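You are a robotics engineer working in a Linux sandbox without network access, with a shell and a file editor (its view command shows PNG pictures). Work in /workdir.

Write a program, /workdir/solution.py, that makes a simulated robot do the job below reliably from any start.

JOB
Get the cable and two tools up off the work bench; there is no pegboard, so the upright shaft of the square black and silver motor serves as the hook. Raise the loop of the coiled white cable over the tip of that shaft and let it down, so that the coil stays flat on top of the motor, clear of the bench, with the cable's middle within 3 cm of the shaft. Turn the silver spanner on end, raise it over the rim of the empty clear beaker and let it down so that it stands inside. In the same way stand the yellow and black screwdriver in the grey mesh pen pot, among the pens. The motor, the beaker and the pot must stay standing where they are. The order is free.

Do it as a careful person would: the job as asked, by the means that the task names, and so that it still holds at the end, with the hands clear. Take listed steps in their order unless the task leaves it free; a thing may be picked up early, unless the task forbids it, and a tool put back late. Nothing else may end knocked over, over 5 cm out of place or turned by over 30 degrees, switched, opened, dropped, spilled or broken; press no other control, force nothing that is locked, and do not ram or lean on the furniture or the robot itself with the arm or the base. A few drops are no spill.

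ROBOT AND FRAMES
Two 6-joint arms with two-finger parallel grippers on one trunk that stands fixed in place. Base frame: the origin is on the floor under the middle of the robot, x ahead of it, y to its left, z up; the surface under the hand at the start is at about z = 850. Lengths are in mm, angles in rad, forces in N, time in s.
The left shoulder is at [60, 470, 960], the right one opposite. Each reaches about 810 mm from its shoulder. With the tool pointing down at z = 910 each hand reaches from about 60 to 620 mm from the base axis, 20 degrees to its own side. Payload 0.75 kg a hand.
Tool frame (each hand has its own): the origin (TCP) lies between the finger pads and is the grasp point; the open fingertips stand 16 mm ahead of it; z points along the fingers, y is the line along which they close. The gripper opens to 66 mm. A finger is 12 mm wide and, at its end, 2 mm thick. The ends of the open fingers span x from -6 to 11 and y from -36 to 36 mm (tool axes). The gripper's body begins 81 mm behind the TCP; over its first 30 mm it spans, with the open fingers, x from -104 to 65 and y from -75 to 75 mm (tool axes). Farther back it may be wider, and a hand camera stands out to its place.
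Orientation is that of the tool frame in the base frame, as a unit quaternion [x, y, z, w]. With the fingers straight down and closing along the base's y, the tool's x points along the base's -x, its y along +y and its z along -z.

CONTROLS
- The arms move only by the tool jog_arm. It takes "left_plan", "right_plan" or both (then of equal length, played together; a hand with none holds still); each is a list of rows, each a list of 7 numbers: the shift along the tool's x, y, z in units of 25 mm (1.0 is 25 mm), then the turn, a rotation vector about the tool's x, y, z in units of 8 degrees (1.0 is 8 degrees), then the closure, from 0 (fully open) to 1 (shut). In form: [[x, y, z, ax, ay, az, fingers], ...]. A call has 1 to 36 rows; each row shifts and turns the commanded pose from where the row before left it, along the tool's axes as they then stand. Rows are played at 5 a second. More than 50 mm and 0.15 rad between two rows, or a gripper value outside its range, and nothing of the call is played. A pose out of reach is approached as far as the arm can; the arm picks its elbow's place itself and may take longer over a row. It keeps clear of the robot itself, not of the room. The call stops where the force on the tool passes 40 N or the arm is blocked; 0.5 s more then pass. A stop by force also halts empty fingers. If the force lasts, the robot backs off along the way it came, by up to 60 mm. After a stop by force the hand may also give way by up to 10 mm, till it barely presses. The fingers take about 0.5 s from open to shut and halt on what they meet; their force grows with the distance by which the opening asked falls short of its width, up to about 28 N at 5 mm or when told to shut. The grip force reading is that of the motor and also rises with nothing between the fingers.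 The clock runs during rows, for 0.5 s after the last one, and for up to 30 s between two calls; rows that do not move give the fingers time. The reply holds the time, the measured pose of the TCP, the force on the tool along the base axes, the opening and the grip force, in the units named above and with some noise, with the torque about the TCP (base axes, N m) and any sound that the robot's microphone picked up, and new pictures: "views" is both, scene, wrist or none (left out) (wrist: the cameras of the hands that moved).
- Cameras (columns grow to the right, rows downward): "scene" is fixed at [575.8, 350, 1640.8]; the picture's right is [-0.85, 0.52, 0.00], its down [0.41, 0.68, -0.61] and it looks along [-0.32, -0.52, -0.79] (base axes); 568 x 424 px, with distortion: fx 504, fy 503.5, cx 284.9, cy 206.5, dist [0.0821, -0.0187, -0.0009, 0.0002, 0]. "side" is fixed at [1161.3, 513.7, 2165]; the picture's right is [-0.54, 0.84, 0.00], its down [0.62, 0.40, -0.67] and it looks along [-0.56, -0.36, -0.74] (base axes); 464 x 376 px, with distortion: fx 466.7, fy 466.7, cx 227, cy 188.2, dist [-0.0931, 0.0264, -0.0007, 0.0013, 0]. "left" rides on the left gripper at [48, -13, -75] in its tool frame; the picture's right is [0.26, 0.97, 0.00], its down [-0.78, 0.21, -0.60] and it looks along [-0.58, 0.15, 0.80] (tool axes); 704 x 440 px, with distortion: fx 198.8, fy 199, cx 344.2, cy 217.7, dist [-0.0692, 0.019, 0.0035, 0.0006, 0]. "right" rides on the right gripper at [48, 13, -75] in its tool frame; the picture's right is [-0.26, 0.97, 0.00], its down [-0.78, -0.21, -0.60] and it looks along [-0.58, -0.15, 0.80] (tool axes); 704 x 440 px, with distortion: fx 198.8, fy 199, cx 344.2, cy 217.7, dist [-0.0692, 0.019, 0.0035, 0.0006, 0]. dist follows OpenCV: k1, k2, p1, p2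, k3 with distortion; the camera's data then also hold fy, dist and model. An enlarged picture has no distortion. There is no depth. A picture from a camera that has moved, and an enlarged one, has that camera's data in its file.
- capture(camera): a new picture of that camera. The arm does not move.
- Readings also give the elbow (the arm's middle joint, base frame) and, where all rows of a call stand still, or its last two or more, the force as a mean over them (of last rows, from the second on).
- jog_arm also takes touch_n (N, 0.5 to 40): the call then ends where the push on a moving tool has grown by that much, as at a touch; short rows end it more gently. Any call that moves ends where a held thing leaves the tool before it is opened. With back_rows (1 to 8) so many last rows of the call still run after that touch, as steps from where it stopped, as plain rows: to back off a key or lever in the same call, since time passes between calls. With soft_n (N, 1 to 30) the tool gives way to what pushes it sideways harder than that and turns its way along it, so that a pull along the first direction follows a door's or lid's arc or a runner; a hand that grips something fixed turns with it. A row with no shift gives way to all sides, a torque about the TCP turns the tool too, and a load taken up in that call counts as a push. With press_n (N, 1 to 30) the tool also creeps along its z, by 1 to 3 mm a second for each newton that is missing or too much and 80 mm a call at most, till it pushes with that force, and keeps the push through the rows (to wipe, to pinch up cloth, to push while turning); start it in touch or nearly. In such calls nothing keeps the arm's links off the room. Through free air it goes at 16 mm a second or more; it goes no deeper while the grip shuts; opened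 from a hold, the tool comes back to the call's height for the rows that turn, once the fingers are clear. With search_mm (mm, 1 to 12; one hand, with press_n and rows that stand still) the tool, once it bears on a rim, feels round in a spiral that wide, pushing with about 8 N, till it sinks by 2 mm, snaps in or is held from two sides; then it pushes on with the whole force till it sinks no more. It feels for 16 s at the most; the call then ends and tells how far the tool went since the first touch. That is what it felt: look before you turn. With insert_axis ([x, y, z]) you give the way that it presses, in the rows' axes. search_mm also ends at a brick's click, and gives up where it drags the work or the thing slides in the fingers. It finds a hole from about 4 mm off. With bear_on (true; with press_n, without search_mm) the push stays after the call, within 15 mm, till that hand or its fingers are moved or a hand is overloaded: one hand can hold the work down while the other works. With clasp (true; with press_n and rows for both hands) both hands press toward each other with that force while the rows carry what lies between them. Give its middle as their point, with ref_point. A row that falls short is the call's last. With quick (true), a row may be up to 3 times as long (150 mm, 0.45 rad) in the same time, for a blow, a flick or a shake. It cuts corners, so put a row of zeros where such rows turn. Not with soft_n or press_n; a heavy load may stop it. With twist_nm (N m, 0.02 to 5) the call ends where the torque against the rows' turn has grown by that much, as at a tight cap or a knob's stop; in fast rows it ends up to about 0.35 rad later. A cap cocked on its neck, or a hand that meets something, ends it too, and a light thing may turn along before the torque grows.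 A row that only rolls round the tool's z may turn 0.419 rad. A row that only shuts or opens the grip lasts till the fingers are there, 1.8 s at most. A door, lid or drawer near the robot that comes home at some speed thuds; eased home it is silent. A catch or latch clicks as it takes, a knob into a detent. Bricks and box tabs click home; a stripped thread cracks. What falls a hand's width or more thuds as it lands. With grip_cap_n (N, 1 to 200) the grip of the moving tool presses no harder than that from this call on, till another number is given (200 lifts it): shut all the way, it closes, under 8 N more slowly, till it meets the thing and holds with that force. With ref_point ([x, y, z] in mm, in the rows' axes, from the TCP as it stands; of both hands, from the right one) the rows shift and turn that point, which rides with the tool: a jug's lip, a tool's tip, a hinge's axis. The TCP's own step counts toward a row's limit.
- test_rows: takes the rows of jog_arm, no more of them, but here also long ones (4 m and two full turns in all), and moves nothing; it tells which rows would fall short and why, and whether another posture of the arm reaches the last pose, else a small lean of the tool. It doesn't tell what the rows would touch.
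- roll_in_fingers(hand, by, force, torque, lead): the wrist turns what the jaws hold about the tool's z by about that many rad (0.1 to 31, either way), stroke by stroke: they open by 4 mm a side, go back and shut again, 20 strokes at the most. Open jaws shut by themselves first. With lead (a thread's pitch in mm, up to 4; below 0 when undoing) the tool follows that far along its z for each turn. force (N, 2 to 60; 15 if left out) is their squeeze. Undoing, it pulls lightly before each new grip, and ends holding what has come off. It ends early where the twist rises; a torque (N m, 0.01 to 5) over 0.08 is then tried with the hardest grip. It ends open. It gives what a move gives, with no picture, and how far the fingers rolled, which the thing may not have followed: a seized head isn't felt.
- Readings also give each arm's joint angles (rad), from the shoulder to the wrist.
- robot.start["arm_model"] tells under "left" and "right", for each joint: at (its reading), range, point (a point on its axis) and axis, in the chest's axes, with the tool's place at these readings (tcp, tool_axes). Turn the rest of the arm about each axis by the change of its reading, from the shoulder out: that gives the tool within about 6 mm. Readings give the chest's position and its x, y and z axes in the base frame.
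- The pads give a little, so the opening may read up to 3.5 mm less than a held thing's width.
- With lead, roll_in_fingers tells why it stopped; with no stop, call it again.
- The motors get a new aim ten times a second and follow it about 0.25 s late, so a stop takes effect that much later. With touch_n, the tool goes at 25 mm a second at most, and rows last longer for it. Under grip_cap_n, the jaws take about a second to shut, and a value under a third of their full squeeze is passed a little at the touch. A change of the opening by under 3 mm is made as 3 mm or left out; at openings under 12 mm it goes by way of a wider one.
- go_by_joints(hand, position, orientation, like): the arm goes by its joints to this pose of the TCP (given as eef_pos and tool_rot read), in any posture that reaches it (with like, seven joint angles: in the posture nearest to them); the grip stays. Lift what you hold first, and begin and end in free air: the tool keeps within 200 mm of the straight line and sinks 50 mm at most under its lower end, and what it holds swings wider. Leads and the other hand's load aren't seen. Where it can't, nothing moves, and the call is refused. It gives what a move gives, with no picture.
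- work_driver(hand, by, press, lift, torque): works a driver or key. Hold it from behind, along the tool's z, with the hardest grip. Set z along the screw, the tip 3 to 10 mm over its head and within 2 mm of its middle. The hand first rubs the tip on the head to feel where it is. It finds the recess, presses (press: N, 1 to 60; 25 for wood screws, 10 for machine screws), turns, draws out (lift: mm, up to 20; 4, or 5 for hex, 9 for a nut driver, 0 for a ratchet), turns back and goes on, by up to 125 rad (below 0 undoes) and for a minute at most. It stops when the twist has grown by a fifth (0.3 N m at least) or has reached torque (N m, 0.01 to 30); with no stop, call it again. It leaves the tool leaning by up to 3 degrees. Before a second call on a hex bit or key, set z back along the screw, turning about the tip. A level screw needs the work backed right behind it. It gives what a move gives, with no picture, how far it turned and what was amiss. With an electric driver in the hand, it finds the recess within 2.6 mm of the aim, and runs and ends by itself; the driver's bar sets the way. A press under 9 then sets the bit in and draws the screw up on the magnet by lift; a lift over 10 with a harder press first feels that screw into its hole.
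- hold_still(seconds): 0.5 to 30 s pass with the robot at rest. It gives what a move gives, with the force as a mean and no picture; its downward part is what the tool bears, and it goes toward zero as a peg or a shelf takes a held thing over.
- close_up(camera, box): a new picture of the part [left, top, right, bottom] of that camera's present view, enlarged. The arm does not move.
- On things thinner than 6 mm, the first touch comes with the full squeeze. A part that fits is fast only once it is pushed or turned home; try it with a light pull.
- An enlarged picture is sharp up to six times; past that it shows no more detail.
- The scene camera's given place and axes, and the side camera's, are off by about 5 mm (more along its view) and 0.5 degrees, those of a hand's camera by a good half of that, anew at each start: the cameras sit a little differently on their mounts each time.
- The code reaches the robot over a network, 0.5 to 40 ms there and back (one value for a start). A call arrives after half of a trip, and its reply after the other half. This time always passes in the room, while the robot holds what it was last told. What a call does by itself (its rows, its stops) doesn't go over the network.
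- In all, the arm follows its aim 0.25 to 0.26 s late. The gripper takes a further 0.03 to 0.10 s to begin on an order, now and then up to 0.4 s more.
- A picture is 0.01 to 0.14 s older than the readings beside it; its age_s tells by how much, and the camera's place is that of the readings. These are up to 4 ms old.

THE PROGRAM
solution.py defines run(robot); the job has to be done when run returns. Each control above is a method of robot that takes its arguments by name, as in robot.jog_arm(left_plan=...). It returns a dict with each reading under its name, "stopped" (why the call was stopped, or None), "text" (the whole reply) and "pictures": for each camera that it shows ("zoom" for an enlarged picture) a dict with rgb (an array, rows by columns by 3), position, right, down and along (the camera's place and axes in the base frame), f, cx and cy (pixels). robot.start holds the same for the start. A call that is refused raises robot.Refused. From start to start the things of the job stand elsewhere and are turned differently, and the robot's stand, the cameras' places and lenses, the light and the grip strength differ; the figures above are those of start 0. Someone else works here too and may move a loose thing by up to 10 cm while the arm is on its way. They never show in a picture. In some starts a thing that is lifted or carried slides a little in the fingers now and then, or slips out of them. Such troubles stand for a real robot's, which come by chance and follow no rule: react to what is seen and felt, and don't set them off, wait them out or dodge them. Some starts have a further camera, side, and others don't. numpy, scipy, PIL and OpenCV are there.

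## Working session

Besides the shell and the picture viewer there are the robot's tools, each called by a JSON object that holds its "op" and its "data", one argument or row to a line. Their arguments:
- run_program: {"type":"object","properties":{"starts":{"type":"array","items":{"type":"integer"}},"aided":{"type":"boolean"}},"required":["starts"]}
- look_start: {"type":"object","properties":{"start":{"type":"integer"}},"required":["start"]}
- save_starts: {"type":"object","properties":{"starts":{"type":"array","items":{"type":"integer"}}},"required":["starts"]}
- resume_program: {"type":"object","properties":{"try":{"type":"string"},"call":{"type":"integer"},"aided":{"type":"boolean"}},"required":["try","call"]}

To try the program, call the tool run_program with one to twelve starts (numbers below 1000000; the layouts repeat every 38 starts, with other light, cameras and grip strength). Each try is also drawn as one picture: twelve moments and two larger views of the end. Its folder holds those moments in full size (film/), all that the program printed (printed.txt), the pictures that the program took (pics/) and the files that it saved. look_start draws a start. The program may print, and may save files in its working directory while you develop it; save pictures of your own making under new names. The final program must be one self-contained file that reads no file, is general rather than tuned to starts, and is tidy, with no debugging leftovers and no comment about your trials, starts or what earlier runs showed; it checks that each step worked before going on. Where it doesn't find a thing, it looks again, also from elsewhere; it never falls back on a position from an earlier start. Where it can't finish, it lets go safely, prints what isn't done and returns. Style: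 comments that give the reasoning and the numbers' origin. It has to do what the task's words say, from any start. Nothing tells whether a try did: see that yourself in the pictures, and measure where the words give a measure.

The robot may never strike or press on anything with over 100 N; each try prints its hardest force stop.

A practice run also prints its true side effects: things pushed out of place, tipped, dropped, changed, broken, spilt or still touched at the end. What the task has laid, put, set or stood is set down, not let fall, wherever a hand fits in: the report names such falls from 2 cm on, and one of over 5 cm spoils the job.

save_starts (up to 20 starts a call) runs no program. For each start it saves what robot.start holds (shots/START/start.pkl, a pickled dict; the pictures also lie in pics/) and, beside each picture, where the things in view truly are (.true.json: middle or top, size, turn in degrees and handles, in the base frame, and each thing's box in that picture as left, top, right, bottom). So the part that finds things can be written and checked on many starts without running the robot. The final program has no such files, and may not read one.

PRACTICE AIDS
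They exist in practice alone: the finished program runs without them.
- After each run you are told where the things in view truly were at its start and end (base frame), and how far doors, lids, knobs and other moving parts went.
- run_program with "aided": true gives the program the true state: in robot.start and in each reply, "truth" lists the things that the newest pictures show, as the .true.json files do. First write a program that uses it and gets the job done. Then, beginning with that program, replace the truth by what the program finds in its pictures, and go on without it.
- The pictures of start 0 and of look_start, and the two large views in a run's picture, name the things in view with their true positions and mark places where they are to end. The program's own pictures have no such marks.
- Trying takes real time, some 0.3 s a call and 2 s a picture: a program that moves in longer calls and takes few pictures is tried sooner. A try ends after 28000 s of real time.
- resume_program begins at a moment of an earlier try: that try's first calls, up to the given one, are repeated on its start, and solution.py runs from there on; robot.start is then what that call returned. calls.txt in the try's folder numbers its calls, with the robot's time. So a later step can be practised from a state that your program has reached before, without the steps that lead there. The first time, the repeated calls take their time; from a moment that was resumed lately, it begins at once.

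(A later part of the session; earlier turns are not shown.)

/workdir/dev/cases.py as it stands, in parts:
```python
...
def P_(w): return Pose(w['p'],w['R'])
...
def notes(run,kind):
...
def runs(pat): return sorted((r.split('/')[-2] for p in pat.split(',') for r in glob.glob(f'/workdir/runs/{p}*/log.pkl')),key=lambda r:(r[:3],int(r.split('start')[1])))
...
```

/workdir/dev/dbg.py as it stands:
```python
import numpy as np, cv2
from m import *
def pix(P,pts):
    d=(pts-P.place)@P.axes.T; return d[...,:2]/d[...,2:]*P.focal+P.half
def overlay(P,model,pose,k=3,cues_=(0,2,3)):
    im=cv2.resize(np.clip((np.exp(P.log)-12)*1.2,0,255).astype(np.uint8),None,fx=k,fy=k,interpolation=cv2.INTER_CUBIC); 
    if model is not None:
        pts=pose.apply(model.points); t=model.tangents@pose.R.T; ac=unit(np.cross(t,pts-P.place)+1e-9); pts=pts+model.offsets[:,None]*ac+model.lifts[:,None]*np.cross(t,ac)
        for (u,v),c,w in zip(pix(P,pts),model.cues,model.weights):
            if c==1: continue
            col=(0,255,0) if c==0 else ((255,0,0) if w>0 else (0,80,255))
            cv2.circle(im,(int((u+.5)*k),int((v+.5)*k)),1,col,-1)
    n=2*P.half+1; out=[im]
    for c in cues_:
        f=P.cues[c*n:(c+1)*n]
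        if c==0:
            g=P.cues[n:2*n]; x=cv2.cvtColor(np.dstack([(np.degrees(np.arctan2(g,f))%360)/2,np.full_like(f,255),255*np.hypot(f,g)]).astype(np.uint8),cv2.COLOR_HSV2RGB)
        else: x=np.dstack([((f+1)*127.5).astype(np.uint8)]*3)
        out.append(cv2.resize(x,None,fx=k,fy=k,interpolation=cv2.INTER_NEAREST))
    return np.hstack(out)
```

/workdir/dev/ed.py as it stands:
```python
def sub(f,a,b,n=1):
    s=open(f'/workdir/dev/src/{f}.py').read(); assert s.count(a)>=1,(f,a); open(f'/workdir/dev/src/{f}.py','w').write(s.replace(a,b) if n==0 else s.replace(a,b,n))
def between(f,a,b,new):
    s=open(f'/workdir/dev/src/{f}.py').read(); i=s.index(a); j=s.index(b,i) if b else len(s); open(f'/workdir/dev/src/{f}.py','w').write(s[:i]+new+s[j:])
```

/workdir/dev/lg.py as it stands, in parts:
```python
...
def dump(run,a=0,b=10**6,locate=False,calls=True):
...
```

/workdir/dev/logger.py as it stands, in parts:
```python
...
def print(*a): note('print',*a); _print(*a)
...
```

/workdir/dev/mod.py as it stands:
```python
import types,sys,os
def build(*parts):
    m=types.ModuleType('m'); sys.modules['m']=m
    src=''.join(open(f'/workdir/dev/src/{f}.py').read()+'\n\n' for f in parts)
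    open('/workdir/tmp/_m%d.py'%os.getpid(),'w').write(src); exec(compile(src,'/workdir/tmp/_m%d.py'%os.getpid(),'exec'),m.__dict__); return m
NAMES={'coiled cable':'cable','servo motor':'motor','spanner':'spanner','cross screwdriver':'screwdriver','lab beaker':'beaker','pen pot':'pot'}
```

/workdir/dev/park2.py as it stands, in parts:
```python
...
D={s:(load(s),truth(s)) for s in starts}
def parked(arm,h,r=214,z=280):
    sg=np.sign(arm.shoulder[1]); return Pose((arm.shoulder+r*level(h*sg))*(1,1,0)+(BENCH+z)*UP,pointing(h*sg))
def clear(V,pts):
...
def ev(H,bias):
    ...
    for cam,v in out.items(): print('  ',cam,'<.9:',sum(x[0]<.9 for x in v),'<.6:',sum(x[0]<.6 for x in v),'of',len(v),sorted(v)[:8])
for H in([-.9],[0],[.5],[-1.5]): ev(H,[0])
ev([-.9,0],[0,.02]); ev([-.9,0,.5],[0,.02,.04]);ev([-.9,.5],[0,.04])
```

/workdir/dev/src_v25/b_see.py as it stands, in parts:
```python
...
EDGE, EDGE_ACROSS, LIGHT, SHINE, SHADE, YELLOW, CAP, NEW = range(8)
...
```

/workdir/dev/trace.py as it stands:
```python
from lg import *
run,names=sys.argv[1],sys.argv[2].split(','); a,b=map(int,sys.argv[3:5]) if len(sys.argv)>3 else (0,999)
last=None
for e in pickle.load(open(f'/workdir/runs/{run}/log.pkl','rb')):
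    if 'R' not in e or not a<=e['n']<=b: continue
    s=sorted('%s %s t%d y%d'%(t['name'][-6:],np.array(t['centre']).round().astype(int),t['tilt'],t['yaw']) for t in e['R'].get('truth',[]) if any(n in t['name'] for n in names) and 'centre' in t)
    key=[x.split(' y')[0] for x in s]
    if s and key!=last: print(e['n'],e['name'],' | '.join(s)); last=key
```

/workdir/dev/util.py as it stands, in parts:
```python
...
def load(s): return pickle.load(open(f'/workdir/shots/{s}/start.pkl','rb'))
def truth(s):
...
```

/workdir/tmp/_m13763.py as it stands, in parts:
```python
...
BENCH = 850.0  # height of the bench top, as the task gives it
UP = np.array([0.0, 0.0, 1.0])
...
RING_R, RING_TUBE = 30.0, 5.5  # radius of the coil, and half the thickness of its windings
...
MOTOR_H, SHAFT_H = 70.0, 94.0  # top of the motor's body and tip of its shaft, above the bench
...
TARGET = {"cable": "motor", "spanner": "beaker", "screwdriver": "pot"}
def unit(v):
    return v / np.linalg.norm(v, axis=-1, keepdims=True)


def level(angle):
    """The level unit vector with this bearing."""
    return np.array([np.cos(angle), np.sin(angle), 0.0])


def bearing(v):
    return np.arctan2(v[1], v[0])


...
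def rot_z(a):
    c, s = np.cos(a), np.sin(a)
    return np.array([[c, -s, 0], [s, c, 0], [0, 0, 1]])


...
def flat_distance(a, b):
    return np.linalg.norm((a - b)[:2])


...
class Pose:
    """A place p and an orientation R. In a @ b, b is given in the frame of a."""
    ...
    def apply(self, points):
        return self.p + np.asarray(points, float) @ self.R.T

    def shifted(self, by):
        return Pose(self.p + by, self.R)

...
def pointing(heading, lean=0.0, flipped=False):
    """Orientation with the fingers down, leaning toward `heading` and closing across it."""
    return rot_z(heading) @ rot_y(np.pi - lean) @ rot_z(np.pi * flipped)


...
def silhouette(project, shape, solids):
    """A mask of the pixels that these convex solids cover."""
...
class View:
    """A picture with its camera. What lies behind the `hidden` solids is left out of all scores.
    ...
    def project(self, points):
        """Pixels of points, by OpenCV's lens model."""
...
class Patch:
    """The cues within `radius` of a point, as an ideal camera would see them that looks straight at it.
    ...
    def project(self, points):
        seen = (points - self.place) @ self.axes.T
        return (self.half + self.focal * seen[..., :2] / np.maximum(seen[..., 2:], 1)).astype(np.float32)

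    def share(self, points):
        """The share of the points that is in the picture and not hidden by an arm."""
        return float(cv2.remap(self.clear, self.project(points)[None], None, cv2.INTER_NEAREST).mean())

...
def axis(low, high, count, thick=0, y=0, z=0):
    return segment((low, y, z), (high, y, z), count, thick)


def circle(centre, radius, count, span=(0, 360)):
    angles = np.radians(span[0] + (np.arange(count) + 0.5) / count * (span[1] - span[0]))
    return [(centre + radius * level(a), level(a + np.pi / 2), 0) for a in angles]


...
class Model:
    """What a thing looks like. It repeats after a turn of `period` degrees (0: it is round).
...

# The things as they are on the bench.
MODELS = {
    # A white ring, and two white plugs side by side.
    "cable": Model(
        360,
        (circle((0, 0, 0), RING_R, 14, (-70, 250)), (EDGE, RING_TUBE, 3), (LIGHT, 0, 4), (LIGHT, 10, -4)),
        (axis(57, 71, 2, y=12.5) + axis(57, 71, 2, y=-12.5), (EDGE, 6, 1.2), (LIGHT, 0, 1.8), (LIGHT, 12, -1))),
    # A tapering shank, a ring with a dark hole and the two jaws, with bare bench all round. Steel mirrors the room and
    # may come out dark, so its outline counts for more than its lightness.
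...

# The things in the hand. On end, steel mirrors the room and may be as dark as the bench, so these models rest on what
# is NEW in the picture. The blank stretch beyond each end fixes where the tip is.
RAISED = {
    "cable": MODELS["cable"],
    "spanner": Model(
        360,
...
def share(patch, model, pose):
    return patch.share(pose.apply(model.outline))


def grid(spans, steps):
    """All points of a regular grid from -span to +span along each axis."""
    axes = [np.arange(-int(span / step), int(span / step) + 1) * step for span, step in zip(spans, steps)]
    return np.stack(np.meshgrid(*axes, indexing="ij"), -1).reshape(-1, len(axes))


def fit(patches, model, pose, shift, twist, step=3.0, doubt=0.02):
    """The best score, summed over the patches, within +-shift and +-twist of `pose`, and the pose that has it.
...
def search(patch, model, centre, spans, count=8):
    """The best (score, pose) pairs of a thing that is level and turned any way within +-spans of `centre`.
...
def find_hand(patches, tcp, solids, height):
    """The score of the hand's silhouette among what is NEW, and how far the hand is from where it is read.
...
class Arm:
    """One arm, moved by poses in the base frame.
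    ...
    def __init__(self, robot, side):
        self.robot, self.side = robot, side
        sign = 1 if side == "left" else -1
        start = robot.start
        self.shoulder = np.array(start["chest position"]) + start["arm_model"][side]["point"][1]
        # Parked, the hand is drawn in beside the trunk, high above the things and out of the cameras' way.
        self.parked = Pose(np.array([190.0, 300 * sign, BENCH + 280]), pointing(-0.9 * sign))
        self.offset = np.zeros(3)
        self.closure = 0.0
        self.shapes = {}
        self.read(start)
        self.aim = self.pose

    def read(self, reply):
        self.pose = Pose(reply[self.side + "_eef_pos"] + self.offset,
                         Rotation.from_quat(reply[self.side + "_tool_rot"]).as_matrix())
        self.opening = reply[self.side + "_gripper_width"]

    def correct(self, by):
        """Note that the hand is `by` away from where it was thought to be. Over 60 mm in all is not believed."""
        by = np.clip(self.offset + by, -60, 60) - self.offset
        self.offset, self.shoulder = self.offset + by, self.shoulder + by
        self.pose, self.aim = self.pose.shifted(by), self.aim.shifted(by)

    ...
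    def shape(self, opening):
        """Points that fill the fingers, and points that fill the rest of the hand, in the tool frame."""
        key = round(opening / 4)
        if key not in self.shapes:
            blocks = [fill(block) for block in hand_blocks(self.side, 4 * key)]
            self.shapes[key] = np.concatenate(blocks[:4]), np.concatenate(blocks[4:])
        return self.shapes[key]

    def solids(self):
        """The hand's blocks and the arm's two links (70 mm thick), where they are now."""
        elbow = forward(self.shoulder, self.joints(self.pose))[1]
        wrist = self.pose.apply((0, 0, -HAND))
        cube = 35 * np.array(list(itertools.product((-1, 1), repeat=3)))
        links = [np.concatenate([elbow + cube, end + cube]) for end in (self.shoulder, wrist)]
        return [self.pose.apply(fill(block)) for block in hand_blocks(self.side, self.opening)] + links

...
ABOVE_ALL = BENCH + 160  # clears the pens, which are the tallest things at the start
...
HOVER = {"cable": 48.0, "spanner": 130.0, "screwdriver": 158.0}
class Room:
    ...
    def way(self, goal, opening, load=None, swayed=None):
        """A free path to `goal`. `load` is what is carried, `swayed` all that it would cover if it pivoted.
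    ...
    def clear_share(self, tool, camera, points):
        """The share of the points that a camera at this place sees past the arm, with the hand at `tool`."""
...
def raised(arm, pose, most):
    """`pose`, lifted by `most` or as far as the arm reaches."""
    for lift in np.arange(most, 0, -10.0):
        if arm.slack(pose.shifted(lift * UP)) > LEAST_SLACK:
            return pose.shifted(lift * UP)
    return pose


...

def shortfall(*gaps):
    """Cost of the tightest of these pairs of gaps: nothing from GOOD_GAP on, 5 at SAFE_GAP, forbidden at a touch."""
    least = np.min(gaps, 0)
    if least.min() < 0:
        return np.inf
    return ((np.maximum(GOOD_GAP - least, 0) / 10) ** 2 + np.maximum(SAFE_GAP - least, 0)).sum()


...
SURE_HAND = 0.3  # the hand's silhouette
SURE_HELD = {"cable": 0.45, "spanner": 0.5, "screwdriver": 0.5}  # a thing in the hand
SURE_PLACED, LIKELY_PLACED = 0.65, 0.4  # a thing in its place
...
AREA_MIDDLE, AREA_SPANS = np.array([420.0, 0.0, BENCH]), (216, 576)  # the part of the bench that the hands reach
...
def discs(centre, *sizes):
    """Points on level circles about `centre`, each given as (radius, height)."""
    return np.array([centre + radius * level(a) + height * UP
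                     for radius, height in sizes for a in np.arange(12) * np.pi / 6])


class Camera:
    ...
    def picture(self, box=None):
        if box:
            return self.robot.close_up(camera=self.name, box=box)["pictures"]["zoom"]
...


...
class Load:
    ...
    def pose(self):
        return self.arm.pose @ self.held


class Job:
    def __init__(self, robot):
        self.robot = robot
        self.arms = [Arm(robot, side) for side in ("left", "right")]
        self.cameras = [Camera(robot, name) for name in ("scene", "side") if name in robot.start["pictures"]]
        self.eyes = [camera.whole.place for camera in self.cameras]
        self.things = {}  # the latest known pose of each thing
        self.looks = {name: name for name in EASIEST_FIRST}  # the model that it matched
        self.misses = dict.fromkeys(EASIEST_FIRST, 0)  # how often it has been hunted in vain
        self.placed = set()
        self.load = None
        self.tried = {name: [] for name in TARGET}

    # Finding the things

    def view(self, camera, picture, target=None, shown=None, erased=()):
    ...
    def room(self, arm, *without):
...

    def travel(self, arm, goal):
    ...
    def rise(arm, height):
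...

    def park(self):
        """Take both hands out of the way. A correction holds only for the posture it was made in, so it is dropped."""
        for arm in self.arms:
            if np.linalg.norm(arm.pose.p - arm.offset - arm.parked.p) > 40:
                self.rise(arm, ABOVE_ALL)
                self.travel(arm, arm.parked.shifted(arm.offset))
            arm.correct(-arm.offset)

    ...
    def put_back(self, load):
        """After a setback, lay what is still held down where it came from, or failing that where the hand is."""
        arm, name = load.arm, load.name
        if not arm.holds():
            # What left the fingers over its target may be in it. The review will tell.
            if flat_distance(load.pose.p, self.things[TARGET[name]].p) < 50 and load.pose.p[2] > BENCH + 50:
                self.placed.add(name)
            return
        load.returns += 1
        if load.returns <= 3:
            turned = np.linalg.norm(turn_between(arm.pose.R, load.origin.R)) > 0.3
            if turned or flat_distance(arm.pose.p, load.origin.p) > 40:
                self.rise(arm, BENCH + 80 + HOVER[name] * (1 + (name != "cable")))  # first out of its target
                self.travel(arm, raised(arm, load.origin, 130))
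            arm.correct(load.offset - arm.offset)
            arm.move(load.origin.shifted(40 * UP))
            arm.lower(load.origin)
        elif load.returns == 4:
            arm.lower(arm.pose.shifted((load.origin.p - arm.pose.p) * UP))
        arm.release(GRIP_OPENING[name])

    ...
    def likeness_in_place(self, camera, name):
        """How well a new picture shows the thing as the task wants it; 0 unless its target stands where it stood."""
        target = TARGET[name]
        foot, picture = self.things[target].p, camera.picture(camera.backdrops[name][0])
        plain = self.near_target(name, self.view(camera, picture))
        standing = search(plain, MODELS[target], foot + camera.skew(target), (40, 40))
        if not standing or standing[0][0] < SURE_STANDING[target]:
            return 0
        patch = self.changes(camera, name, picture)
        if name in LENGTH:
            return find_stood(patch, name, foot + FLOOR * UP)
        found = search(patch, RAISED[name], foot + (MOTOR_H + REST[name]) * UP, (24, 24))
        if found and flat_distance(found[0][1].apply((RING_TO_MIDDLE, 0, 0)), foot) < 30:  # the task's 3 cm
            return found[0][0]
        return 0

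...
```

View /workdir/tmp/a.png

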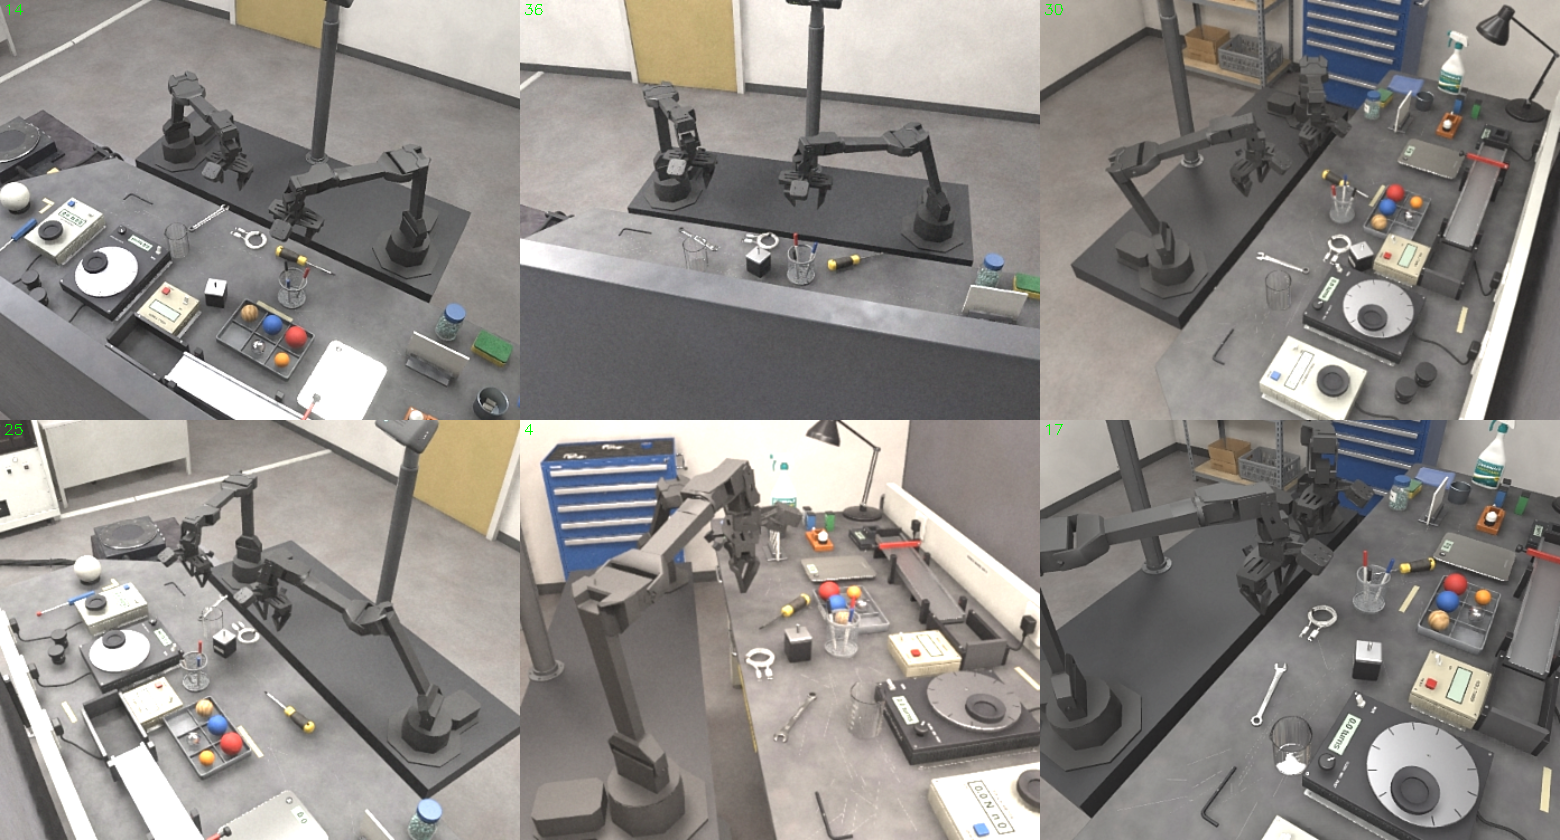

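```bash
cd /workdir/dev; python - <<'E'
s=open('park2.py').read()
s=s[:s.index('for H in([-.9]')]
s=s.replace("def parked(arm,h,r=214,z=280):\n","def parked(arm,h):\n    h,r,z=h\n")
s+='''
ev([(-.9,214,280),(0,214,280)],[0,.02])
ev([(-.9,214,280),(0,214,200)],[0,.02])
ev([(-.9,214,280),(0,214,280),(1.6,214,280)],[0,.02,.04])
ev([(-.9,214,280),(0,214,280),(1.2,214,280),(-2.2,214,280)],[0,.02,.04,.04])
ev([(-.9,214,280),(0,214,200),(1.2,214,200),(-2.2,214,200),(-.9,214,200)],[0,.02,.04,.04,.02])
'''
open('park3.py','w').write(s)
E
python park3.py
```

```text
[(-0.9, 214, 280), (0, 214, 280)] {('l', (-0.9, 214, 280)): 126, ('r', (-0.9, 214, 280)): 114, ('r', (0, 214, 280)): 13, ('l', (0, 214, 280)): 1}
   scene <.9: 3 <.6: 1 of 758 [(0.47, 225, 'beaker'), (0.81, 225, 'motor'), (0.85, 231, 'pot'), (0.92, 28, 'beaker'), (0.92, 212, 'pot'), (0.92, 238, 'pot'), (0.93, 251, 'beaker'), (0.95, 138, 'beaker')]
   side <.9: 7 <.6: 4 of 758 [(0.0, 23, 'spanner'), (0.22, 23, 'beaker'), (0.29, 263, 'screwdriver'), (0.57, 263, 'pot'), (0.7, 18, 'beaker'), (0.88, 218, 'beaker'), (0.88, 256, 'beaker'), (0.92, 33, 'spanner')]
[(-0.9, 214, 280), (0, 214, 200)] {('l', (-0.9, 214, 280)): 126, ('r', (-0.9, 214, 280)): 114, ('r', (0, 214, 200)): 13, ('l', (0, 214, 200)): 1}
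   scene <.9: 4 <.6: 1 of 758 [(0.47, 225, 'beaker'), (0.81, 225, 'motor'), (0.83, 23, 'beaker'), (0.85, 231, 'pot'), (0.92, 28, 'beaker'), (0.92, 212, 'pot'), (0.92, 238, 'pot'), (0.93, 33, 'beaker')]
   side <.9: 7 <.6: 4 of 758 [(0.0, 23, 'spanner'), (0.28, 23, 'beaker'), (0.29, 263, 'screwdriver'), (0.57, 263, 'pot'), (0.8, 218, 'beaker'), (0.87, 18, 'beaker'), (0.88, 256, 'beaker'), (0.92, 33, 'spanner')]
[(-0.9, 214, 280), (0, 214, 280), (1.6, 214, 280)] {('l', (-0.9, 214, 280)): 126, ('r', (-0.9, 214, 280)): 111, ('r', (1.6, 214, 280)): 4, ('r', (0, 214, 280)): 12, ('l', (1.6, 214, 280)): 1}
   scene <.9: 3 <.6: 1 of 758 [(0.47, 225, 'beaker'), (0.81, 225, 'motor'), (0.85, 231, 'pot'), (0.92, 28, 'beaker'), (0.92, 212, 'pot'), (0.92, 238, 'pot'), (0.93, 251, 'beaker'), (0.95, 138, 'beaker')]
   side <.9: 5 <.6: 2 of 758 [(0.0, 23, 'spanner'), (0.22, 23, 'beaker'), (0.88, 18, 'spanner'), (0.88, 218, 'beaker'), (0.88, 256, 'beaker'), (0.92, 33, 'spanner'), (0.92, 233, 'pot'), (0.92, 243, 'beaker')]
[(-0.9, 214, 280), (0, 214, 280), (1.2, 214, 280), (-2.2, 214, 280)] {('l', (-0.9, 214, 280)): 126, ('r', (-0.9, 214, 280)): 111, ('r', (1.2, 214, 280)): 3, ('r', (0, 214, 280)): 12, ('r', (-2.2, 214, 280)): 1, ('l', (1.2, 214, 280)): 1}
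   scene <.9: 3 <.6: 1 of 758 [(0.47, 225, 'beaker'), (0.81, 225, 'motor'), (0.85, 231, 'pot'), (0.92, 28, 'beaker'), (0.92, 212, 'pot'), (0.92, 238, 'pot'), (0.93, 251, 'beaker'), (0.95, 138, 'beaker')]
   side <.9: 4 <.6: 2 of 758 [(0.0, 23, 'spanner'), (0.22, 23, 'beaker'), (0.88, 218, 'beaker'), (0.88, 256, 'beaker'), (0.92, 33, 'spanner'), (0.92, 233, 'pot'), (0.92, 243, 'beaker'), (0.92, 248, 'cable')]
[(-0.9, 214, 280), (0, 214, 200), (1.2, 214, 200), (-2.2, 214, 200), (-0.9, 214, 200)] {('l', (-0.9, 214, 280)): 126, ('r', (-0.9, 214, 280)): 111, ('r', (1.2, 214, 200)): 4, ('r', (0, 214, 200)): 12, ('l', (1.2, 214, 200)): 1}
   scene <.9: 4 <.6: 1 of 758 [(0.47, 225, 'beaker'), (0.81, 225, 'motor'), (0.83, 23, 'beaker'), (0.85, 231, 'pot'), (0.92, 28, 'beaker'), (0.92, 212, 'pot'), (0.92, 238, 'pot'), (0.93, 33, 'beaker')]
   side <.9: 4 <.6: 2 of 758 [(0.0, 23, 'spanner'), (0.28, 23, 'beaker'), (0.8, 218, 'beaker'), (0.88, 256, 'beaker'), (0.92, 33, 'spanner'), (0.92, 233, 'pot'), (0.92, 248, 'cable'), (0.92, 263, 'spanner')]
```

```bash
cd /workdir/dev; ls /workdir/runs | cut -c1-3 | uniq -c | tr '\n' ' '; echo; ls /workdir/runs/*/log.pkl | cut -d/ -f4 | cut -c1-3 | uniq -c | tr '\n' ' '; df -h /workdir | tail -1; cat > cab.py <<'E'
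from cases import *
import multiprocessing as mp, types
from util import load
S0=load(0)
def mkarm(c,pose):
    side=min(('left','right'),key=lambda s:np.linalg.norm(c['W'][s][1]-pose.p))
    a=Arm(types.SimpleNamespace(start=S0),side); a.pose=pose; a.opening=c['W'][side][0]; a.shoulder=a.shoulder+pose.p-c['W'][side][1]; return a
def ccases(pat):
    out=[]
    for r in runs(pat):
        for i,c in enumerate(notes(r,'sight')):
            w=c['w']
            if w[1]=='cable' and len(w)>10 and 'motor' in c['T'] and c['T']['cable']['n']>=c['n']-1: out.append(c)
    return out
def true_ring(c):
    t=c['T']['cable']; w=c['w']; R=P_(w[5]).R; dy=np.radians(t['yaw'])-bearing(R[:,0]); R=rot_z(dy)@R
    p=np.array(t['centre'])-R[:,0]*21.5-(np.array(c['T']['motor']['centre'])-w[7]['p'])*(1,1,0); p[2]-=1
    return Pose(p,R)
if __name__=='__main__':
    C=ccases(sys.argv[1]); print(len(C)); pickle.dump(C,open('/workdir/tmp/cab.pkl','wb'))
    E=np.array([[*(P_(c['w'][5]).p-true_ring(c).p),*(P_(c['w'][6]).p-true_ring(c).p),c['w'][9],len(c['w'][8])] for c in C])
    for rest in(0,1):
        for n in(1,2):
            k=(E[:,6]==rest)&(E[:,7]==n)
            print(rest,n,k.sum(),'prior',np.percentile(np.hypot(*E[k,:2].T),[50,90,100]),'z',np.percentile(E[k,2],[0,10,50,90,100]),'seen',np.percentile(np.hypot(*E[k,3:5].T),[50,90,100]))
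E
python cab.py 01,02,03
```

```text
      1 003       2 004       2 005       2 006       4 008      12 009       1 010      12 011       8 012       8 013      10 014      10 015      10 016       8 017       1 018      10 019      10 020      10 021       1 022       1 023       1 024      10 025      10 030      10 031 
      1 003       2 004       2 005       2 006       4 008      12 009       1 010      12 011       8 012       8 013      10 014      10 015      10 016       8 017       1 018      10 019      10 020      10 021       1 022      10 025      10 030      10 031 /dev/vda        252G   12G   70G  15% /
295
0 1 138 prior [ 9.6 24.  67.7] z [-13.1  -5.7  -0.    5.3  17.2] seen [ 7.6 34.6 89. ]
0 2 65 prior [ 5.1 13.4 16.6] z [-5.8 -1.7  0.8  4.4 12. ] seen [2.5 4.2 5.6]
1 1 47 prior [ 5.2 12.9 20.1] z [-10.3  -5.7  -2.   -0.3   0.4] seen [ 5.7 10.8 19.3]
1 2 45 prior [2.4 4.3 8.2] z [-10.9  -4.2  -1.4  -0.4   0.1] seen [3.8 5.5 8.3]
```

```bash
cd /workdir/dev; cat > cab2.py <<'E'
from cab import *
C=pickle.load(open('/workdir/tmp/cab.pkl','rb'))
ring=circle((0,0,0),RING_R,14,(-70,250)); ring2=circle((0,0,0),RING_R,20,(-70,250)); plugs=axis(57,71,2,y=12.5)+axis(57,71,2,y=-12.5)
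MM={'old':MODELS['cable'],
 'new':Model(360,(ring,(EDGE,RING_TUBE,3),(LIGHT,0,4),(NEW,0,2),(NEW,11,-2),(LIGHT,10,-2)),(plugs,(EDGE,6,1.2),(LIGHT,0,1.8),(NEW,0,1),(NEW,12,-1),(LIGHT,12,-.5))),
 'new2':Model(360,(ring,(EDGE,RING_TUBE,2),(EDGE,0,2),(LIGHT,0,3),(NEW,0,3),(NEW,12,-3),(LIGHT,10,-1)),(plugs,(EDGE,6,1.2),(LIGHT,0,1.5),(NEW,0,1.3),(NEW,12,-1.3))),
}
def patches(c,k,hand):
    w=c['w']; d=w[8][k]; arm=mkarm(c,P_(w[10])); hs=None; off=np.zeros(3)
    if not hand: return Pa_(d),P_(w[5]),hs
    v=V_(d['view']); sk=v.place-d['place']; e=V_(d['earlier']); v.clear=np.ones_like(v.clear)
    P=Patch(v,d['centre'],d['radius'],e); P.place=d['place']
    if P.share(arm.pose.apply(arm.shape(arm.opening)[0]))>.5:
        hs,off=find_hand([P],arm.pose.p,arm.solids(),0)
        if hs<SURE_HAND: off=np.zeros(3)
    arm.correct(off); v.clear=1-silhouette(v.project,v.rgb.shape[:2],[s+sk for s in arm.solids()])
    P=Patch(v,d['centre'],d['radius'],e); P.place=d['place']
    return P,P_(w[5]).shifted(off),hs
def perp(e,P,p):
    r=unit(p-P.place); return np.linalg.norm(e-(e@r)*r)
def one(a):
    i,k=a; c=C[i]; T=true_ring(c); out=dict(run=c['run'],n=c['n'],k=k,rest=c['w'][9])
    for hand in (0,1):
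        if hand and out['rest']: continue
        P,g,hs=patches(c,k,hand); out['prior',hand]=perp(g.p-T.p,P,T.p); out['hs']=hs
        for m,M in MM.items():
            w=14 if hand and hs and hs>SURE_HAND else 32
            s,seen=fit([P],M,g,(w,w,0),(.18,.18,.3),4.0)
            out[m,hand]=(perp(seen.p-T.p,P,T.p),s/max(share(P,M,seen),.4))
    return out
if __name__=='__main__':
    jobs=[(i,k) for i,c in enumerate(C) for k in range(len(c['w'][8])) if not c['w'][9]]
    with mp.Pool(2) as p: R=p.map(one,jobs)
    pickle.dump(R,open('/workdir/tmp/cab2.pkl','wb'))
    pc=lambda v:np.percentile(v,[50,80,90,95,100])
    for hand in(0,1):
        print('hand',hand,'prior',pc([r['prior',hand] for r in R]))
        for m in MM:
            e=np.array([r[m,hand] for r in R]); ok=e[:,1]>.45
            print('  ',m,pc(e[:,0]),'>12:',(e[:,0]>12).sum(),'of',len(e),'accepted bad',(ok&(e[:,0]>12)).sum(),'rejected good',(~ok&(e[:,0]<=12)).sum(),'score good',np.percentile(e[e[:,0]<=12,1]*100,[0,5,50]),'bad',np.sort(e[e[:,0]>12,1]*100)[-6:])
    print('hand scores',np.percentile([r['hs']*100 for r in R if r['hs'] is not None],[0,5,20,50]),sum(r['hs'] is None for r in R))
E
time python cab2.py
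```

```text
hand 0 prior [ 6.1 10.7 14.3 20.8 66. ]
   old [ 3.8  6.9 12.3 27.8 86. ] >12: 27 of 268 accepted bad 10 rejected good 3 score good [37.9 49.  66.7] bad [47.5 49.3 49.6 49.6 50.8 56.2]
   new [ 3.4  5.7  8.8 26.8 91. ] >12: 21 of 268 accepted bad 1 rejected good 1 score good [40.5 53.  69.5] bad [38.3 38.5 39.1 39.1 43.  45.4]
   new2 [ 3.8  5.8  7.8 18.8 85.1] >12: 20 of 268 accepted bad 1 rejected good 1 score good [36.3 54.9 71. ] bad [37.5 37.6 37.8 38.9 40.6 47.6]
hand 1 prior [11.6 18.5 23.3 25.7 66. ]
   old [ 4.3 12.3 22.5 32.1 86. ] >12: 56 of 268 accepted bad 11 rejected good 21 score good [26.3 41.2 64.1] bad [47.5 48.2 49.3 49.6 53.3 56.2]
   new [ 3.8  8.8 19.  31.3 91. ] >12: 43 of 268 accepted bad 1 rejected good 9 score good [33.2 45.9 68.4] bad [41.4 41.9 43.  43.1 44.1 51.4]
   new2 [ 4.2  8.2 17.3 30.8 85.1] >12: 43 of 268 accepted bad 1 rejected good 8 score good [34.8 48.4 69. ] bad [40.  40.1 40.6 42.9 44.2 47.6]
hand scores [12.3 21.2 27.9 36.1] 14
real	4m6.071s
user	7m46.814s
sys	0m7.296s
```

```bash
cd /workdir/dev; cat > cab3.py <<'E'
from cab import *
C=pickle.load(open('/workdir/tmp/cab.pkl','rb'))
ring=circle((0,0,0),RING_R,14,(-70,250)); ring2=circle((0,0,0),RING_R,20,(-70,250)); plugs=axis(57,71,2,y=12.5)+axis(57,71,2,y=-12.5)
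MM={'old':MODELS['cable'],
 'new':Model(360,(ring,(EDGE,RING_TUBE,3),(LIGHT,0,4),(NEW,0,2),(NEW,11,-2),(LIGHT,10,-2)),(plugs,(EDGE,6,1.2),(LIGHT,0,1.8),(NEW,0,1),(NEW,12,-1),(LIGHT,12,-.5))),
 'new2':Model(360,(ring,(EDGE,RING_TUBE,2),(EDGE,0,2),(LIGHT,0,3),(NEW,0,3),(NEW,12,-3),(LIGHT,10,-1)),(plugs,(EDGE,6,1.2),(LIGHT,0,1.5),(NEW,0,1.3),(NEW,12,-1.3))),
 'new3':Model(360,(ring,(EDGE,RING_TUBE,3),(LIGHT,0,3),(NEW,0,3),(NEW,11,-3)),(plugs,(EDGE,6,1.2),(LIGHT,0,1.5),(NEW,0,1.5),(NEW,12,-1.5))),
 'new4':Model(360,(ring,(EDGE,RING_TUBE,3),(LIGHT,0,3),(NEW,0,2),(NEW,11,-2),(LIGHT,10,-1)),(plugs,(EDGE,6,2),(LIGHT,0,2),(NEW,0,1.5),(NEW,12,-1.5))),
}
def perp(e,P,p):
    r=unit(p-P.place); return np.linalg.norm(e-(e@r)*r)
def one(a):
    i,k=a; c=C[i]; T=true_ring(c); w=c['w']; out=dict(run=c['run'],n=c['n'],k=k,rest=w[9])
    P=Pa_(w[8][k]); g=P_(w[5]); out['prior']=perp(g.p-T.p,P,T.p)
    for m,M in MM.items():
        s,seen=fit([P],M,g,(32,32,0),(.18,.18,.3),4.0)
        out[m]=(perp(seen.p-T.p,P,T.p),s/max(share(P,M,seen),.4),flat_distance(seen.p,T.p))
    return out
if __name__=='__main__':
    jobs=[(i,k) for i,c in enumerate(C) for k in range(len(c['w'][8]))]
    with mp.Pool(2) as p: RR=p.map(one,jobs)
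    pickle.dump(RR,open('/workdir/tmp/cab3.pkl','wb'))
    pc=lambda v:np.percentile(v,[50,80,90,95,100])
    for rest in(0,1):
        R=[r for r in RR if r['rest']==rest and r['prior']<28]
        print('rest',rest,'prior',pc([r['prior'] for r in R]))
        for m in MM:
            e=np.array([r[m] for r in R]); ok=e[:,1]>.45
            print('  ',m,pc(e[:,0]),'flat',pc(e[:,2])[:3],'>12:',(e[:,0]>12).sum(),'of',len(e),'acc bad',(ok&(e[:,0]>12)).sum(),'rej good',(~ok&(e[:,0]<=12)).sum(),'good',np.percentile(e[e[:,0]<=12,1]*100,[0,5,50]),'bad',np.sort(e[e[:,0]>12,1]*100)[-4:])
    print([(r['run'],r['n'],r['k'],np.round(r['new3'],2).tolist()) for r in RR if r['new3'][0]>12 and r['prior']<28])
E
time python cab3.py
```

```text
rest 0 prior [ 6.  10.4 13.6 18.6 26.2]
   old [ 3.7  6.6 10.7 20.4 52. ] flat [ 5.2 10.8 17.1] >12: 22 of 263 acc bad 8 rej good 3 good [37.9 49.  66.7] bad [49.6 49.6 50.8 56.2]
   new [ 3.4  5.5  7.5 20.2 52. ] flat [ 4.7  8.2 11.2] >12: 16 of 263 acc bad 1 rej good 1 good [40.5 53.  69.5] bad [38.5 39.1 43.  45.4]
   new2 [ 3.8  5.7  7.2 15.  51.9] flat [ 5.   7.6 10.3] >12: 15 of 263 acc bad 1 rej good 1 good [36.3 54.9 71. ] bad [37.8 38.9 40.6 47.6]
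   new3 [ 3.2  5.3  6.8 20.8 54.1] flat [ 4.5  7.4 10.7] >12: 16 of 263 acc bad 2 rej good 1 good [34.6 57.7 72.6] bad [43.  43.1 49.3 50.4]
   new4 [ 3.3  5.1  7.7 21.2 55. ] flat [ 4.5  8.  11.6] >12: 19 of 263 acc bad 6 rej good 2 good [32.9 53.2 74.5] bad [48.2 50.5 56.1 57.2]
rest 1 prior [ 2.7  4.4  5.2  6.5 11.6]
   old [ 3.6  5.3  6.3  6.9 18.2] flat [4.9 7.  7.8] >12: 1 of 137 acc bad 1 rej good 0 good [54.6 66.2 80.2] bad [64.6]
   new [ 3.2  4.4  5.   5.9 10.7] flat [4.3 6.1 7.8] >12: 0 of 137 acc bad 0 rej good 0 good [54.6 58.8 70.6] bad []
   new2 [3.3 4.9 6.  6.8 9.3] flat [4.6 6.7 7.8] >12: 0 of 137 acc bad 0 rej good 0 good [51.7 55.2 67.3] bad []
   new3 [ 3.   4.1  5.2  6.1 10.7] flat [4.  5.7 7. ] >12: 0 of 137 acc bad 0 rej good 0 good [50.7 54.8 66.4] bad []
   new4 [3.1 4.3 5.  5.4 8.3] flat [4.2 5.8 7.1] >12: 0 of 137 acc bad 0 rej good 0 good [46.8 55.8 72.4] bad []
[('031_start218', 33, 0, [17.78, 0.39, 17.74]), ('031_start218', 108, 0, [46.94, 0.33, 51.69]), ('031_start218', 112, 0, [54.05, 0.36, 54.57]), ('031_start218', 117, 0, [32.99, 0.43, 43.78]), ('031_start218', 394, 0, [21.5, 0.5, 21.31]), ('031_start218', 436, 0, [30.79, 0.49, 32.28]), ('031_start218', 438, 0, [51.93, 0.29, 51.39]), ('031_start218', 440, 0, [31.11, 0.38, 34.91]), ('031_start218', 444, 0, [21.1, 0.4, 20.62]), ('031_start218', 446, 0, [21.79, 0.43, 19.52]), ('031_start218', 449, 0, [18.04, 0.43, 13.77]), ('031_start218', 452, 0, [24.19, 0.4, 23.77]), ('031_start218', 457, 0, [22.48, 0.42, 26.23]), ('031_start218', 460, 0, [31.38, 0.4, 32.02]), ('031_start218', 519, 0, [27.89, 0.33, 32.24]), ('031_start218', 571, 0, [32.4, 0.35, 34.48])]
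real	5m6.917s
user	9m51.621s
sys	0m9.855s
```

```bash
cd /workdir/dev; python trace.py 031_start218 "pen pot" 0 700 | head -20 | cut -c1-200; python trace.py 031_start218 cable 400 700 | cut -c1-120 | tail -32; echo; python trace.py 031_start272 beaker,spanner 100 200 | cut -c1-200 | tail -22
```

```text
0 start en pot [355 -65 899] t0 y11
320 jog_arm en pot [352 -66 899] t0 y13
330 jog_arm en pot [348 -67 899] t0 y16
334 jog_arm en pot [346 -65 899] t0 y18
344 jog_arm en pot [349 -65 899] t0 y17
345 jog_arm en pot [356 -66 899] t0 y14
402 jog_arm en pot [361 -67 899] t0 y7
591 jog_arm en pot [356 -65 903] t6 y8
592 jog_arm en pot [356 -64 903] t7 y8
593 jog_arm en pot [356 -65 903] t7 y8
594 jog_arm en pot [357 -65 903] t6 y7
595 jog_arm en pot [457 -68 890] t90 y43
561 jog_arm  cable [228  27 857] t2 y-107
562 jog_arm  cable [226  23 957] t3 y-107
563 jog_arm  cable [ 490 -147 1077] t14 y-57
564 jog_arm  cable [ 503 -146 1005] t9 y-53
565 jog_arm  cable [ 508 -148  979] t6 y-53
566 jog_arm  cable [ 506 -146  976] t6 y-53
568 jog_arm  cable [ 511 -165  961] t7 y-52
569 jog_arm  cable [ 509 -170  961] t7 y-51
570 jog_arm  cable [ 514 -169  973] t7 y-51
572 jog_arm  cable [ 520 -185  980] t4 y-58
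573 jog_arm  cable [ 518 -190  977] t4 y-59
575 jog_arm  cable [ 522 -187  997] t5 y-28
576 jog_arm  cable [ 523 -186  980] t5 y-28
578 jog_arm  cable [ 510 -188  974] t1 y-118
580 jog_arm  cable [ 522 -204  978] t9 y-133
582 jog_arm  cable [ 531 -216  973] t10 y-89
584 jog_arm  cable [ 523 -197  975] t8 y-163
586 jog_arm  cable [ 526 -186  975] t9 y168
588 jog_arm  cable [ 523 -204  975] t11 y-132
590 jog_arm  cable [ 295  -46 1053] t16 y-102
591 jog_arm  cable [ 274  -26 1028] t41 y-108
592 jog_arm  cable [ 273  -24 1027] t40 y-108
593 jog_arm  cable [ 273  -23 1026] t40 y-108
594 jog_arm  cable [ 274  -22 1025] t40 y-108
595 jog_arm  cable [231  23 893] t42 y-110
596 jog_arm  cable [221  33 904] t42 y-109
597 jog_arm  cable [222  34 932] t40 y-108
598 jog_arm  cable [221  33 930] t40 y-108
599 jog_arm  cable [221  34 903] t38 y-108
600 jog_arm  cable [221  34 885] t38 y-109
602 jog_arm  cable [209  30 852] t27 y-114
603 jog_arm  cable [378 355   7] t0 y-46

118 jog_arm beaker [ 400 -278  897] t0 y-3 | panner [ 277 -213  854] t3 y85
119 jog_arm beaker [ 400 -278  897] t0 y-3 | panner [ 277 -213  854] t2 y85
120 jog_arm beaker [ 400 -278  897] t0 y-3 | panner [ 277 -213  854] t1 y85
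143 jog_arm beaker [ 400 -278  897] t0 y-3 | panner [ 275 -217  966] t3 y87
144 jog_arm beaker [ 400 -278  897] t0 y-3 | panner [ 391 -265 1111] t78 y122
145 jog_arm beaker [ 400 -278  897] t0 y-3 | panner [ 396 -265 1102] t78 y118
146 jog_arm beaker [ 400 -278  897] t0 y-3 | panner [ 400 -264 1091] t77 y114
147 jog_arm beaker [ 400 -278  897] t0 y-3 | panner [ 400 -264 1088] t77 y113
149 jog_arm beaker [ 400 -278  897] t0 y-3 | panner [ 404 -262 1084] t76 y72
151 jog_arm beaker [ 400 -278  897] t0 y-3 | panner [ 390 -269 1084] t77 y146
153 jog_arm beaker [ 400 -278  897] t0 y-3 | panner [ 328 -321 1143] t37 y19
154 jog_arm beaker [ 400 -278  897] t0 y-3 | panner [ 406 -299 1077] t76 y-49
155 jog_arm beaker [ 400 -278  897] t0 y-3 | panner [ 407 -299 1076] t76 y-49
157 jog_arm beaker [ 400 -278  897] t0 y-3 | panner [ 422 -287 1074] t77 y-14
158 jog_arm beaker [ 400 -278  897] t0 y-3 | panner [ 420 -287 1073] t76 y-15
160 jog_arm beaker [ 400 -278  897] t0 y-3 | panner [ 418 -258 1097] t77 y40
161 jog_arm beaker [ 400 -278  897] t0 y-3 | panner [ 423 -256 1085] t76 y38
163 jog_arm beaker [ 424 -251  888] t87 y-81 | panner [ 502 -253  898] t173 y12
164 jog_arm beaker [ 419 -226  884] t90 y-84 | panner [ 502 -248  897] t179 y-11
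169 jog_arm panner [ 502 -248  897] t179 y-11
184 jog_arm beaker [ 419 -226  884] t90 y-84 | panner [ 502 -248  897] t179 y-11
199 jog_arm panner [ 502 -248  897] t179 y-11
```

```bash
cd /workdir/dev; python - <<'E'
from ed import *
sub('c_arm','''        # Parked, the hand is drawn in beside the trunk, high above the things and out of the cameras' way.
        self.parked = Pose(np.array([190.0, 300 * sign, BENCH + 280]), pointing(-0.9 * sign))
''','')
sub('c_arm','''        sign = 1 if side == "left" else -1
        start = robot.start
''','''        start = robot.start
''')
sub('d_plan','''def shortfall(*gaps):''','''def berth(room, eyes, space):
    """Where to park a hand, high above the things and close to its shoulder, so that the cameras see most of `space`.

    Drawn in toward the trunk it is out of most cameras' way; for one behind the robot it is better straight ahead.
    """
    shoulder = room.arm.shoulder
    poses = [Pose(shoulder * (1, 1, 0) + 215 * level(heading) + (BENCH + 280) * UP, pointing(heading))
             for heading in (-0.9 * np.sign(shoulder[1]), 0)]
    drawn_in, ahead = (sum(room.clear_share(pose, eye, space) for eye in eyes) for pose in poses)
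    return poses[int(ahead > drawn_in + 0.02)]


def shortfall(*gaps):''')
sub('e_job','''        self.tried = {name: [] for name in TARGET}
''','''        self.tried = {name: [] for name in TARGET}
        space = AREA_MIDDLE + 120 * UP + grid((150, 360, 120), (50, 60, 60))  # where things lie, stand or are held
        self.berths = {arm: berth(self.room(arm), self.eyes, space) for arm in self.arms}
''')
sub('e_job','''        for arm in self.arms:
            if np.linalg.norm(arm.pose.p - arm.offset - arm.parked.p) > 40:
                self.rise(arm, ABOVE_ALL)
                self.travel(arm, arm.parked.shifted(arm.offset))
''','''        for arm, parked in self.berths.items():
            if np.linalg.norm(arm.pose.p - arm.offset - parked.p) > 40:
                self.rise(arm, ABOVE_ALL)
                self.travel(arm, parked.shifted(arm.offset))
''')
sub('b_see','''# The things in the hand. On end, steel mirrors the room and may be as dark as the bench, so these models rest on what
# is NEW in the picture. The blank stretch beyond each end fixes where the tip is.
RAISED = {
    "cable": MODELS["cable"],
''','''# The things in the hand. The white cable may hang before a light instrument, and steel on end mirrors the room and may
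# be as dark as the bench, so these models rest on what is NEW. The blank stretch beyond a tool's end fixes its tip.
RAISED = {
    "cable": Model(
        360,
        (COIL, (EDGE, RING_TUBE, 3), (LIGHT, 0, 4), (LIGHT, 10, -2), (NEW, 0, 2), (NEW, 11, -2)),
        (PLUGS, (EDGE, 6, 1.2), (LIGHT, 0, 1.8), (LIGHT, 12, -0.5), (NEW, 0, 1), (NEW, 12, -1))),
''')
sub('b_see','''        (circle((0, 0, 0), RING_R, 14, (-70, 250)), (EDGE, RING_TUBE, 3), (LIGHT, 0, 4), (LIGHT, 10, -4)),
        (axis(57, 71, 2, y=12.5) + axis(57, 71, 2, y=-12.5), (EDGE, 6, 1.2), (LIGHT, 0, 1.8), (LIGHT, 12, -1))),
''','''        (COIL, (EDGE, RING_TUBE, 3), (LIGHT, 0, 4), (LIGHT, 10, -4)),
        (PLUGS, (EDGE, 6, 1.2), (LIGHT, 0, 1.8), (LIGHT, 12, -1))),
''')
sub('b_see','''# The things as they are on the bench.
''','''COIL = circle((0, 0, 0), RING_R, 14, (-70, 250))  # the gap is where a black tie is wrapped round it
PLUGS = axis(57, 71, 2, y=12.5) + axis(57, 71, 2, y=-12.5)

# The things as they are on the bench.
''')
sub('e_job','''found = search(patch, RAISED[name], foot + (MOTOR_H''','''found = search(patch, MODELS[name], foot + (MOTOR_H''')
sub('e_job','''SURE_HELD = {"cable": 0.45,''','''SURE_HELD = {"cable": 0.46,''')
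sub('e_job','''            if turned or flat_distance(arm.pose.p, load.origin.p) > 40:
                self.rise(arm, BENCH + 80 + HOVER[name] * (1 + (name != "cable")))  # first out of its target
                self.travel(arm, raised(arm, load.origin, 130))
            arm.correct(load.offset - arm.offset)
''','''            away = turned or flat_distance(arm.pose.p, load.origin.p) > 40
            if away:
                self.rise(arm, BENCH + 80 + HOVER[name] * (1 + (name != "cable")))  # first out of its target
            arm.correct(load.offset - arm.offset)
            if away:
                self.travel(arm, raised(arm, load.origin, 130))
''')
E
grep -n "parked" src/*.py *.py | grep -v park2 | grep -v park3 | cut -c1-160
cat > park4.py <<'E'
from cases import *
from util import load,truth
import types,collections
starts=sorted(int(x) for x in os.listdir('/workdir/shots'))
TN={'cable':'coiled cable','motor':'servo motor','spanner':'spanner','beaker':'lab beaker','screwdriver':'cross screwdriver','pot':'pen pot'}
def clear(V,pts,b):
    px=V.project(pts).astype(np.float32); return float(cv2.remap(V.clear,px[None],None,cv2.INTER_NEAREST,borderValue=b).mean())
out={'scene':[],'side':[]}; ch=[]; oob=[]
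for s in starts:
    S,T=load(s),truth(s); J=Job(types.SimpleNamespace(start=S))
    for a,p in J.berths.items():
        a.pose=p
        if abs(p.p[1])>400: ch.append((s,a.side[0]))
    ins={}
    for cam in out:
        V=View(S['pictures'][cam],[x for a in J.arms for x in a.solids()])
        for n,k in TN.items():
            if k not in T: continue
            c=np.array(T[k]['centre'],float); c[2]=BENCH
            pts=discs(c,(35,0),(35,90),(45,180),(40,260),(60,320)) if n in('beaker','pot') else discs(c,(35,0),(35,70),(55,120)) if n=='motor' else discs(c,(30,0),(70,0))
            out[cam].append((round(clear(V,pts,1),2),s,n))
            if n in('beaker','pot'): ins[n,cam]=round(clear(V,discs(c,(50,260 if n=='beaker' else 340)),0),2)
    for n in('beaker','pot'):
        if (n,'scene') in ins and min(ins[n,'scene'],ins[n,'side'])<.6: oob.append((s,n,ins[n,'scene'],ins[n,'side']))
print(ch)
for cam,v in out.items(): print('  ',cam,'<.9:',sum(x[0]<.9 for x in v),'<.6:',sum(x[0]<.6 for x in v),'of',len(v),sorted(v)[:8])
print(oob)
E
python park4.py
```

```text
src/e_job.py:176:            if name in self.survey():  # the parked arm may have hidden it
src/e_job.py:243:        for arm, parked in self.berths.items():
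src/e_job.py:244:            if np.linalg.norm(arm.pose.p - arm.offset - parked.p) > 40:
src/e_job.py:246:                self.travel(arm, parked.shifted(arm.offset))
src/e_job.py:486:        """With the hands parked, check all that was placed. A doubtful thing counts unless it shows on the bench."""
src/e_job.py:509:        # Each round first leaves the hands empty and parked, so that the job ends that way whatever is left undone.
aided.py:23:    for a in arms: a.glide(Room(th,arms,a).way(a.pose,a.parked,OPEN),35)
aided.py:70:        arm.glide(Room(th,arms,arm,[name]).way(arm.pose,arm.parked,OPEN),30)
ds.py:32:                if any(a.opening<30 or np.linalg.norm(a.pose.p-a.parked.p)>60 for a in arms.values()): continue
plantest.py:23:        try: J.room(a).way(a.parked,OPEN)
plantest.py:25:        a.pose=a.aim=a.parked
plantest.py:49:            arm.pose=arm.parked; pg=lambda T_,o:min(rod_distance(np.concatenate(room.limbs(T_,o)[:2]),(a_,b_,5)).min() for a_,b_,_ in rods('pot',
plantest.py:54:            th[n]=pl.down@held; J.placed.add(n); arm.pose=raised(arm,pl.away,90); st='park'; J.room(arm).way(arm.parked,LET_GO[n])
plantest.py:56:        for a in J.arms: a.pose=a.parked
roll.py:7:    for a in J.arms: a.pose=a.aim=a.parked
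spot.py:8:    for a in J.arms: a.pose=a.aim=a.parked
t6.py:6:    for a in J.arms: a.pose=a.parked
[(12, 'r'), (18, 'r'), (23, 'r'), (32, 'r'), (33, 'r'), (210, 'r'), (218, 'r'), (225, 'r'), (243, 'r'), (254, 'r'), (260, 'r'), (271, 'r'), (272, 'r'), (5004, 'r'), (6005, 'l')]
   scene <.9: 3 <.6: 1 of 758 [(0.33, 225, 'spanner'), (0.75, 225, 'beaker'), (0.85, 231, 'pot'), (0.92, 28, 'beaker'), (0.92, 212, 'pot'), (0.92, 238, 'pot'), (0.93, 251, 'beaker'), (0.95, 138, 'beaker')]
   side <.9: 7 <.6: 4 of 758 [(0.0, 23, 'spanner'), (0.22, 23, 'beaker'), (0.29, 263, 'screwdriver'), (0.57, 263, 'pot'), (0.7, 18, 'beaker'), (0.88, 218, 'beaker'), (0.88, 256, 'beaker'), (0.92, 33, 'spanner')]
[(23, 'beaker', 1.0, 0.0), (208, 'pot', 1.0, 0.58), (212, 'pot', 0.5, 0.67), (231, 'pot', 0.58, 1.0), (233, 'pot', 1.0, 0.58), (238, 'pot', 0.58, 1.0), (263, 'pot', 1.0, 0.58)]
```

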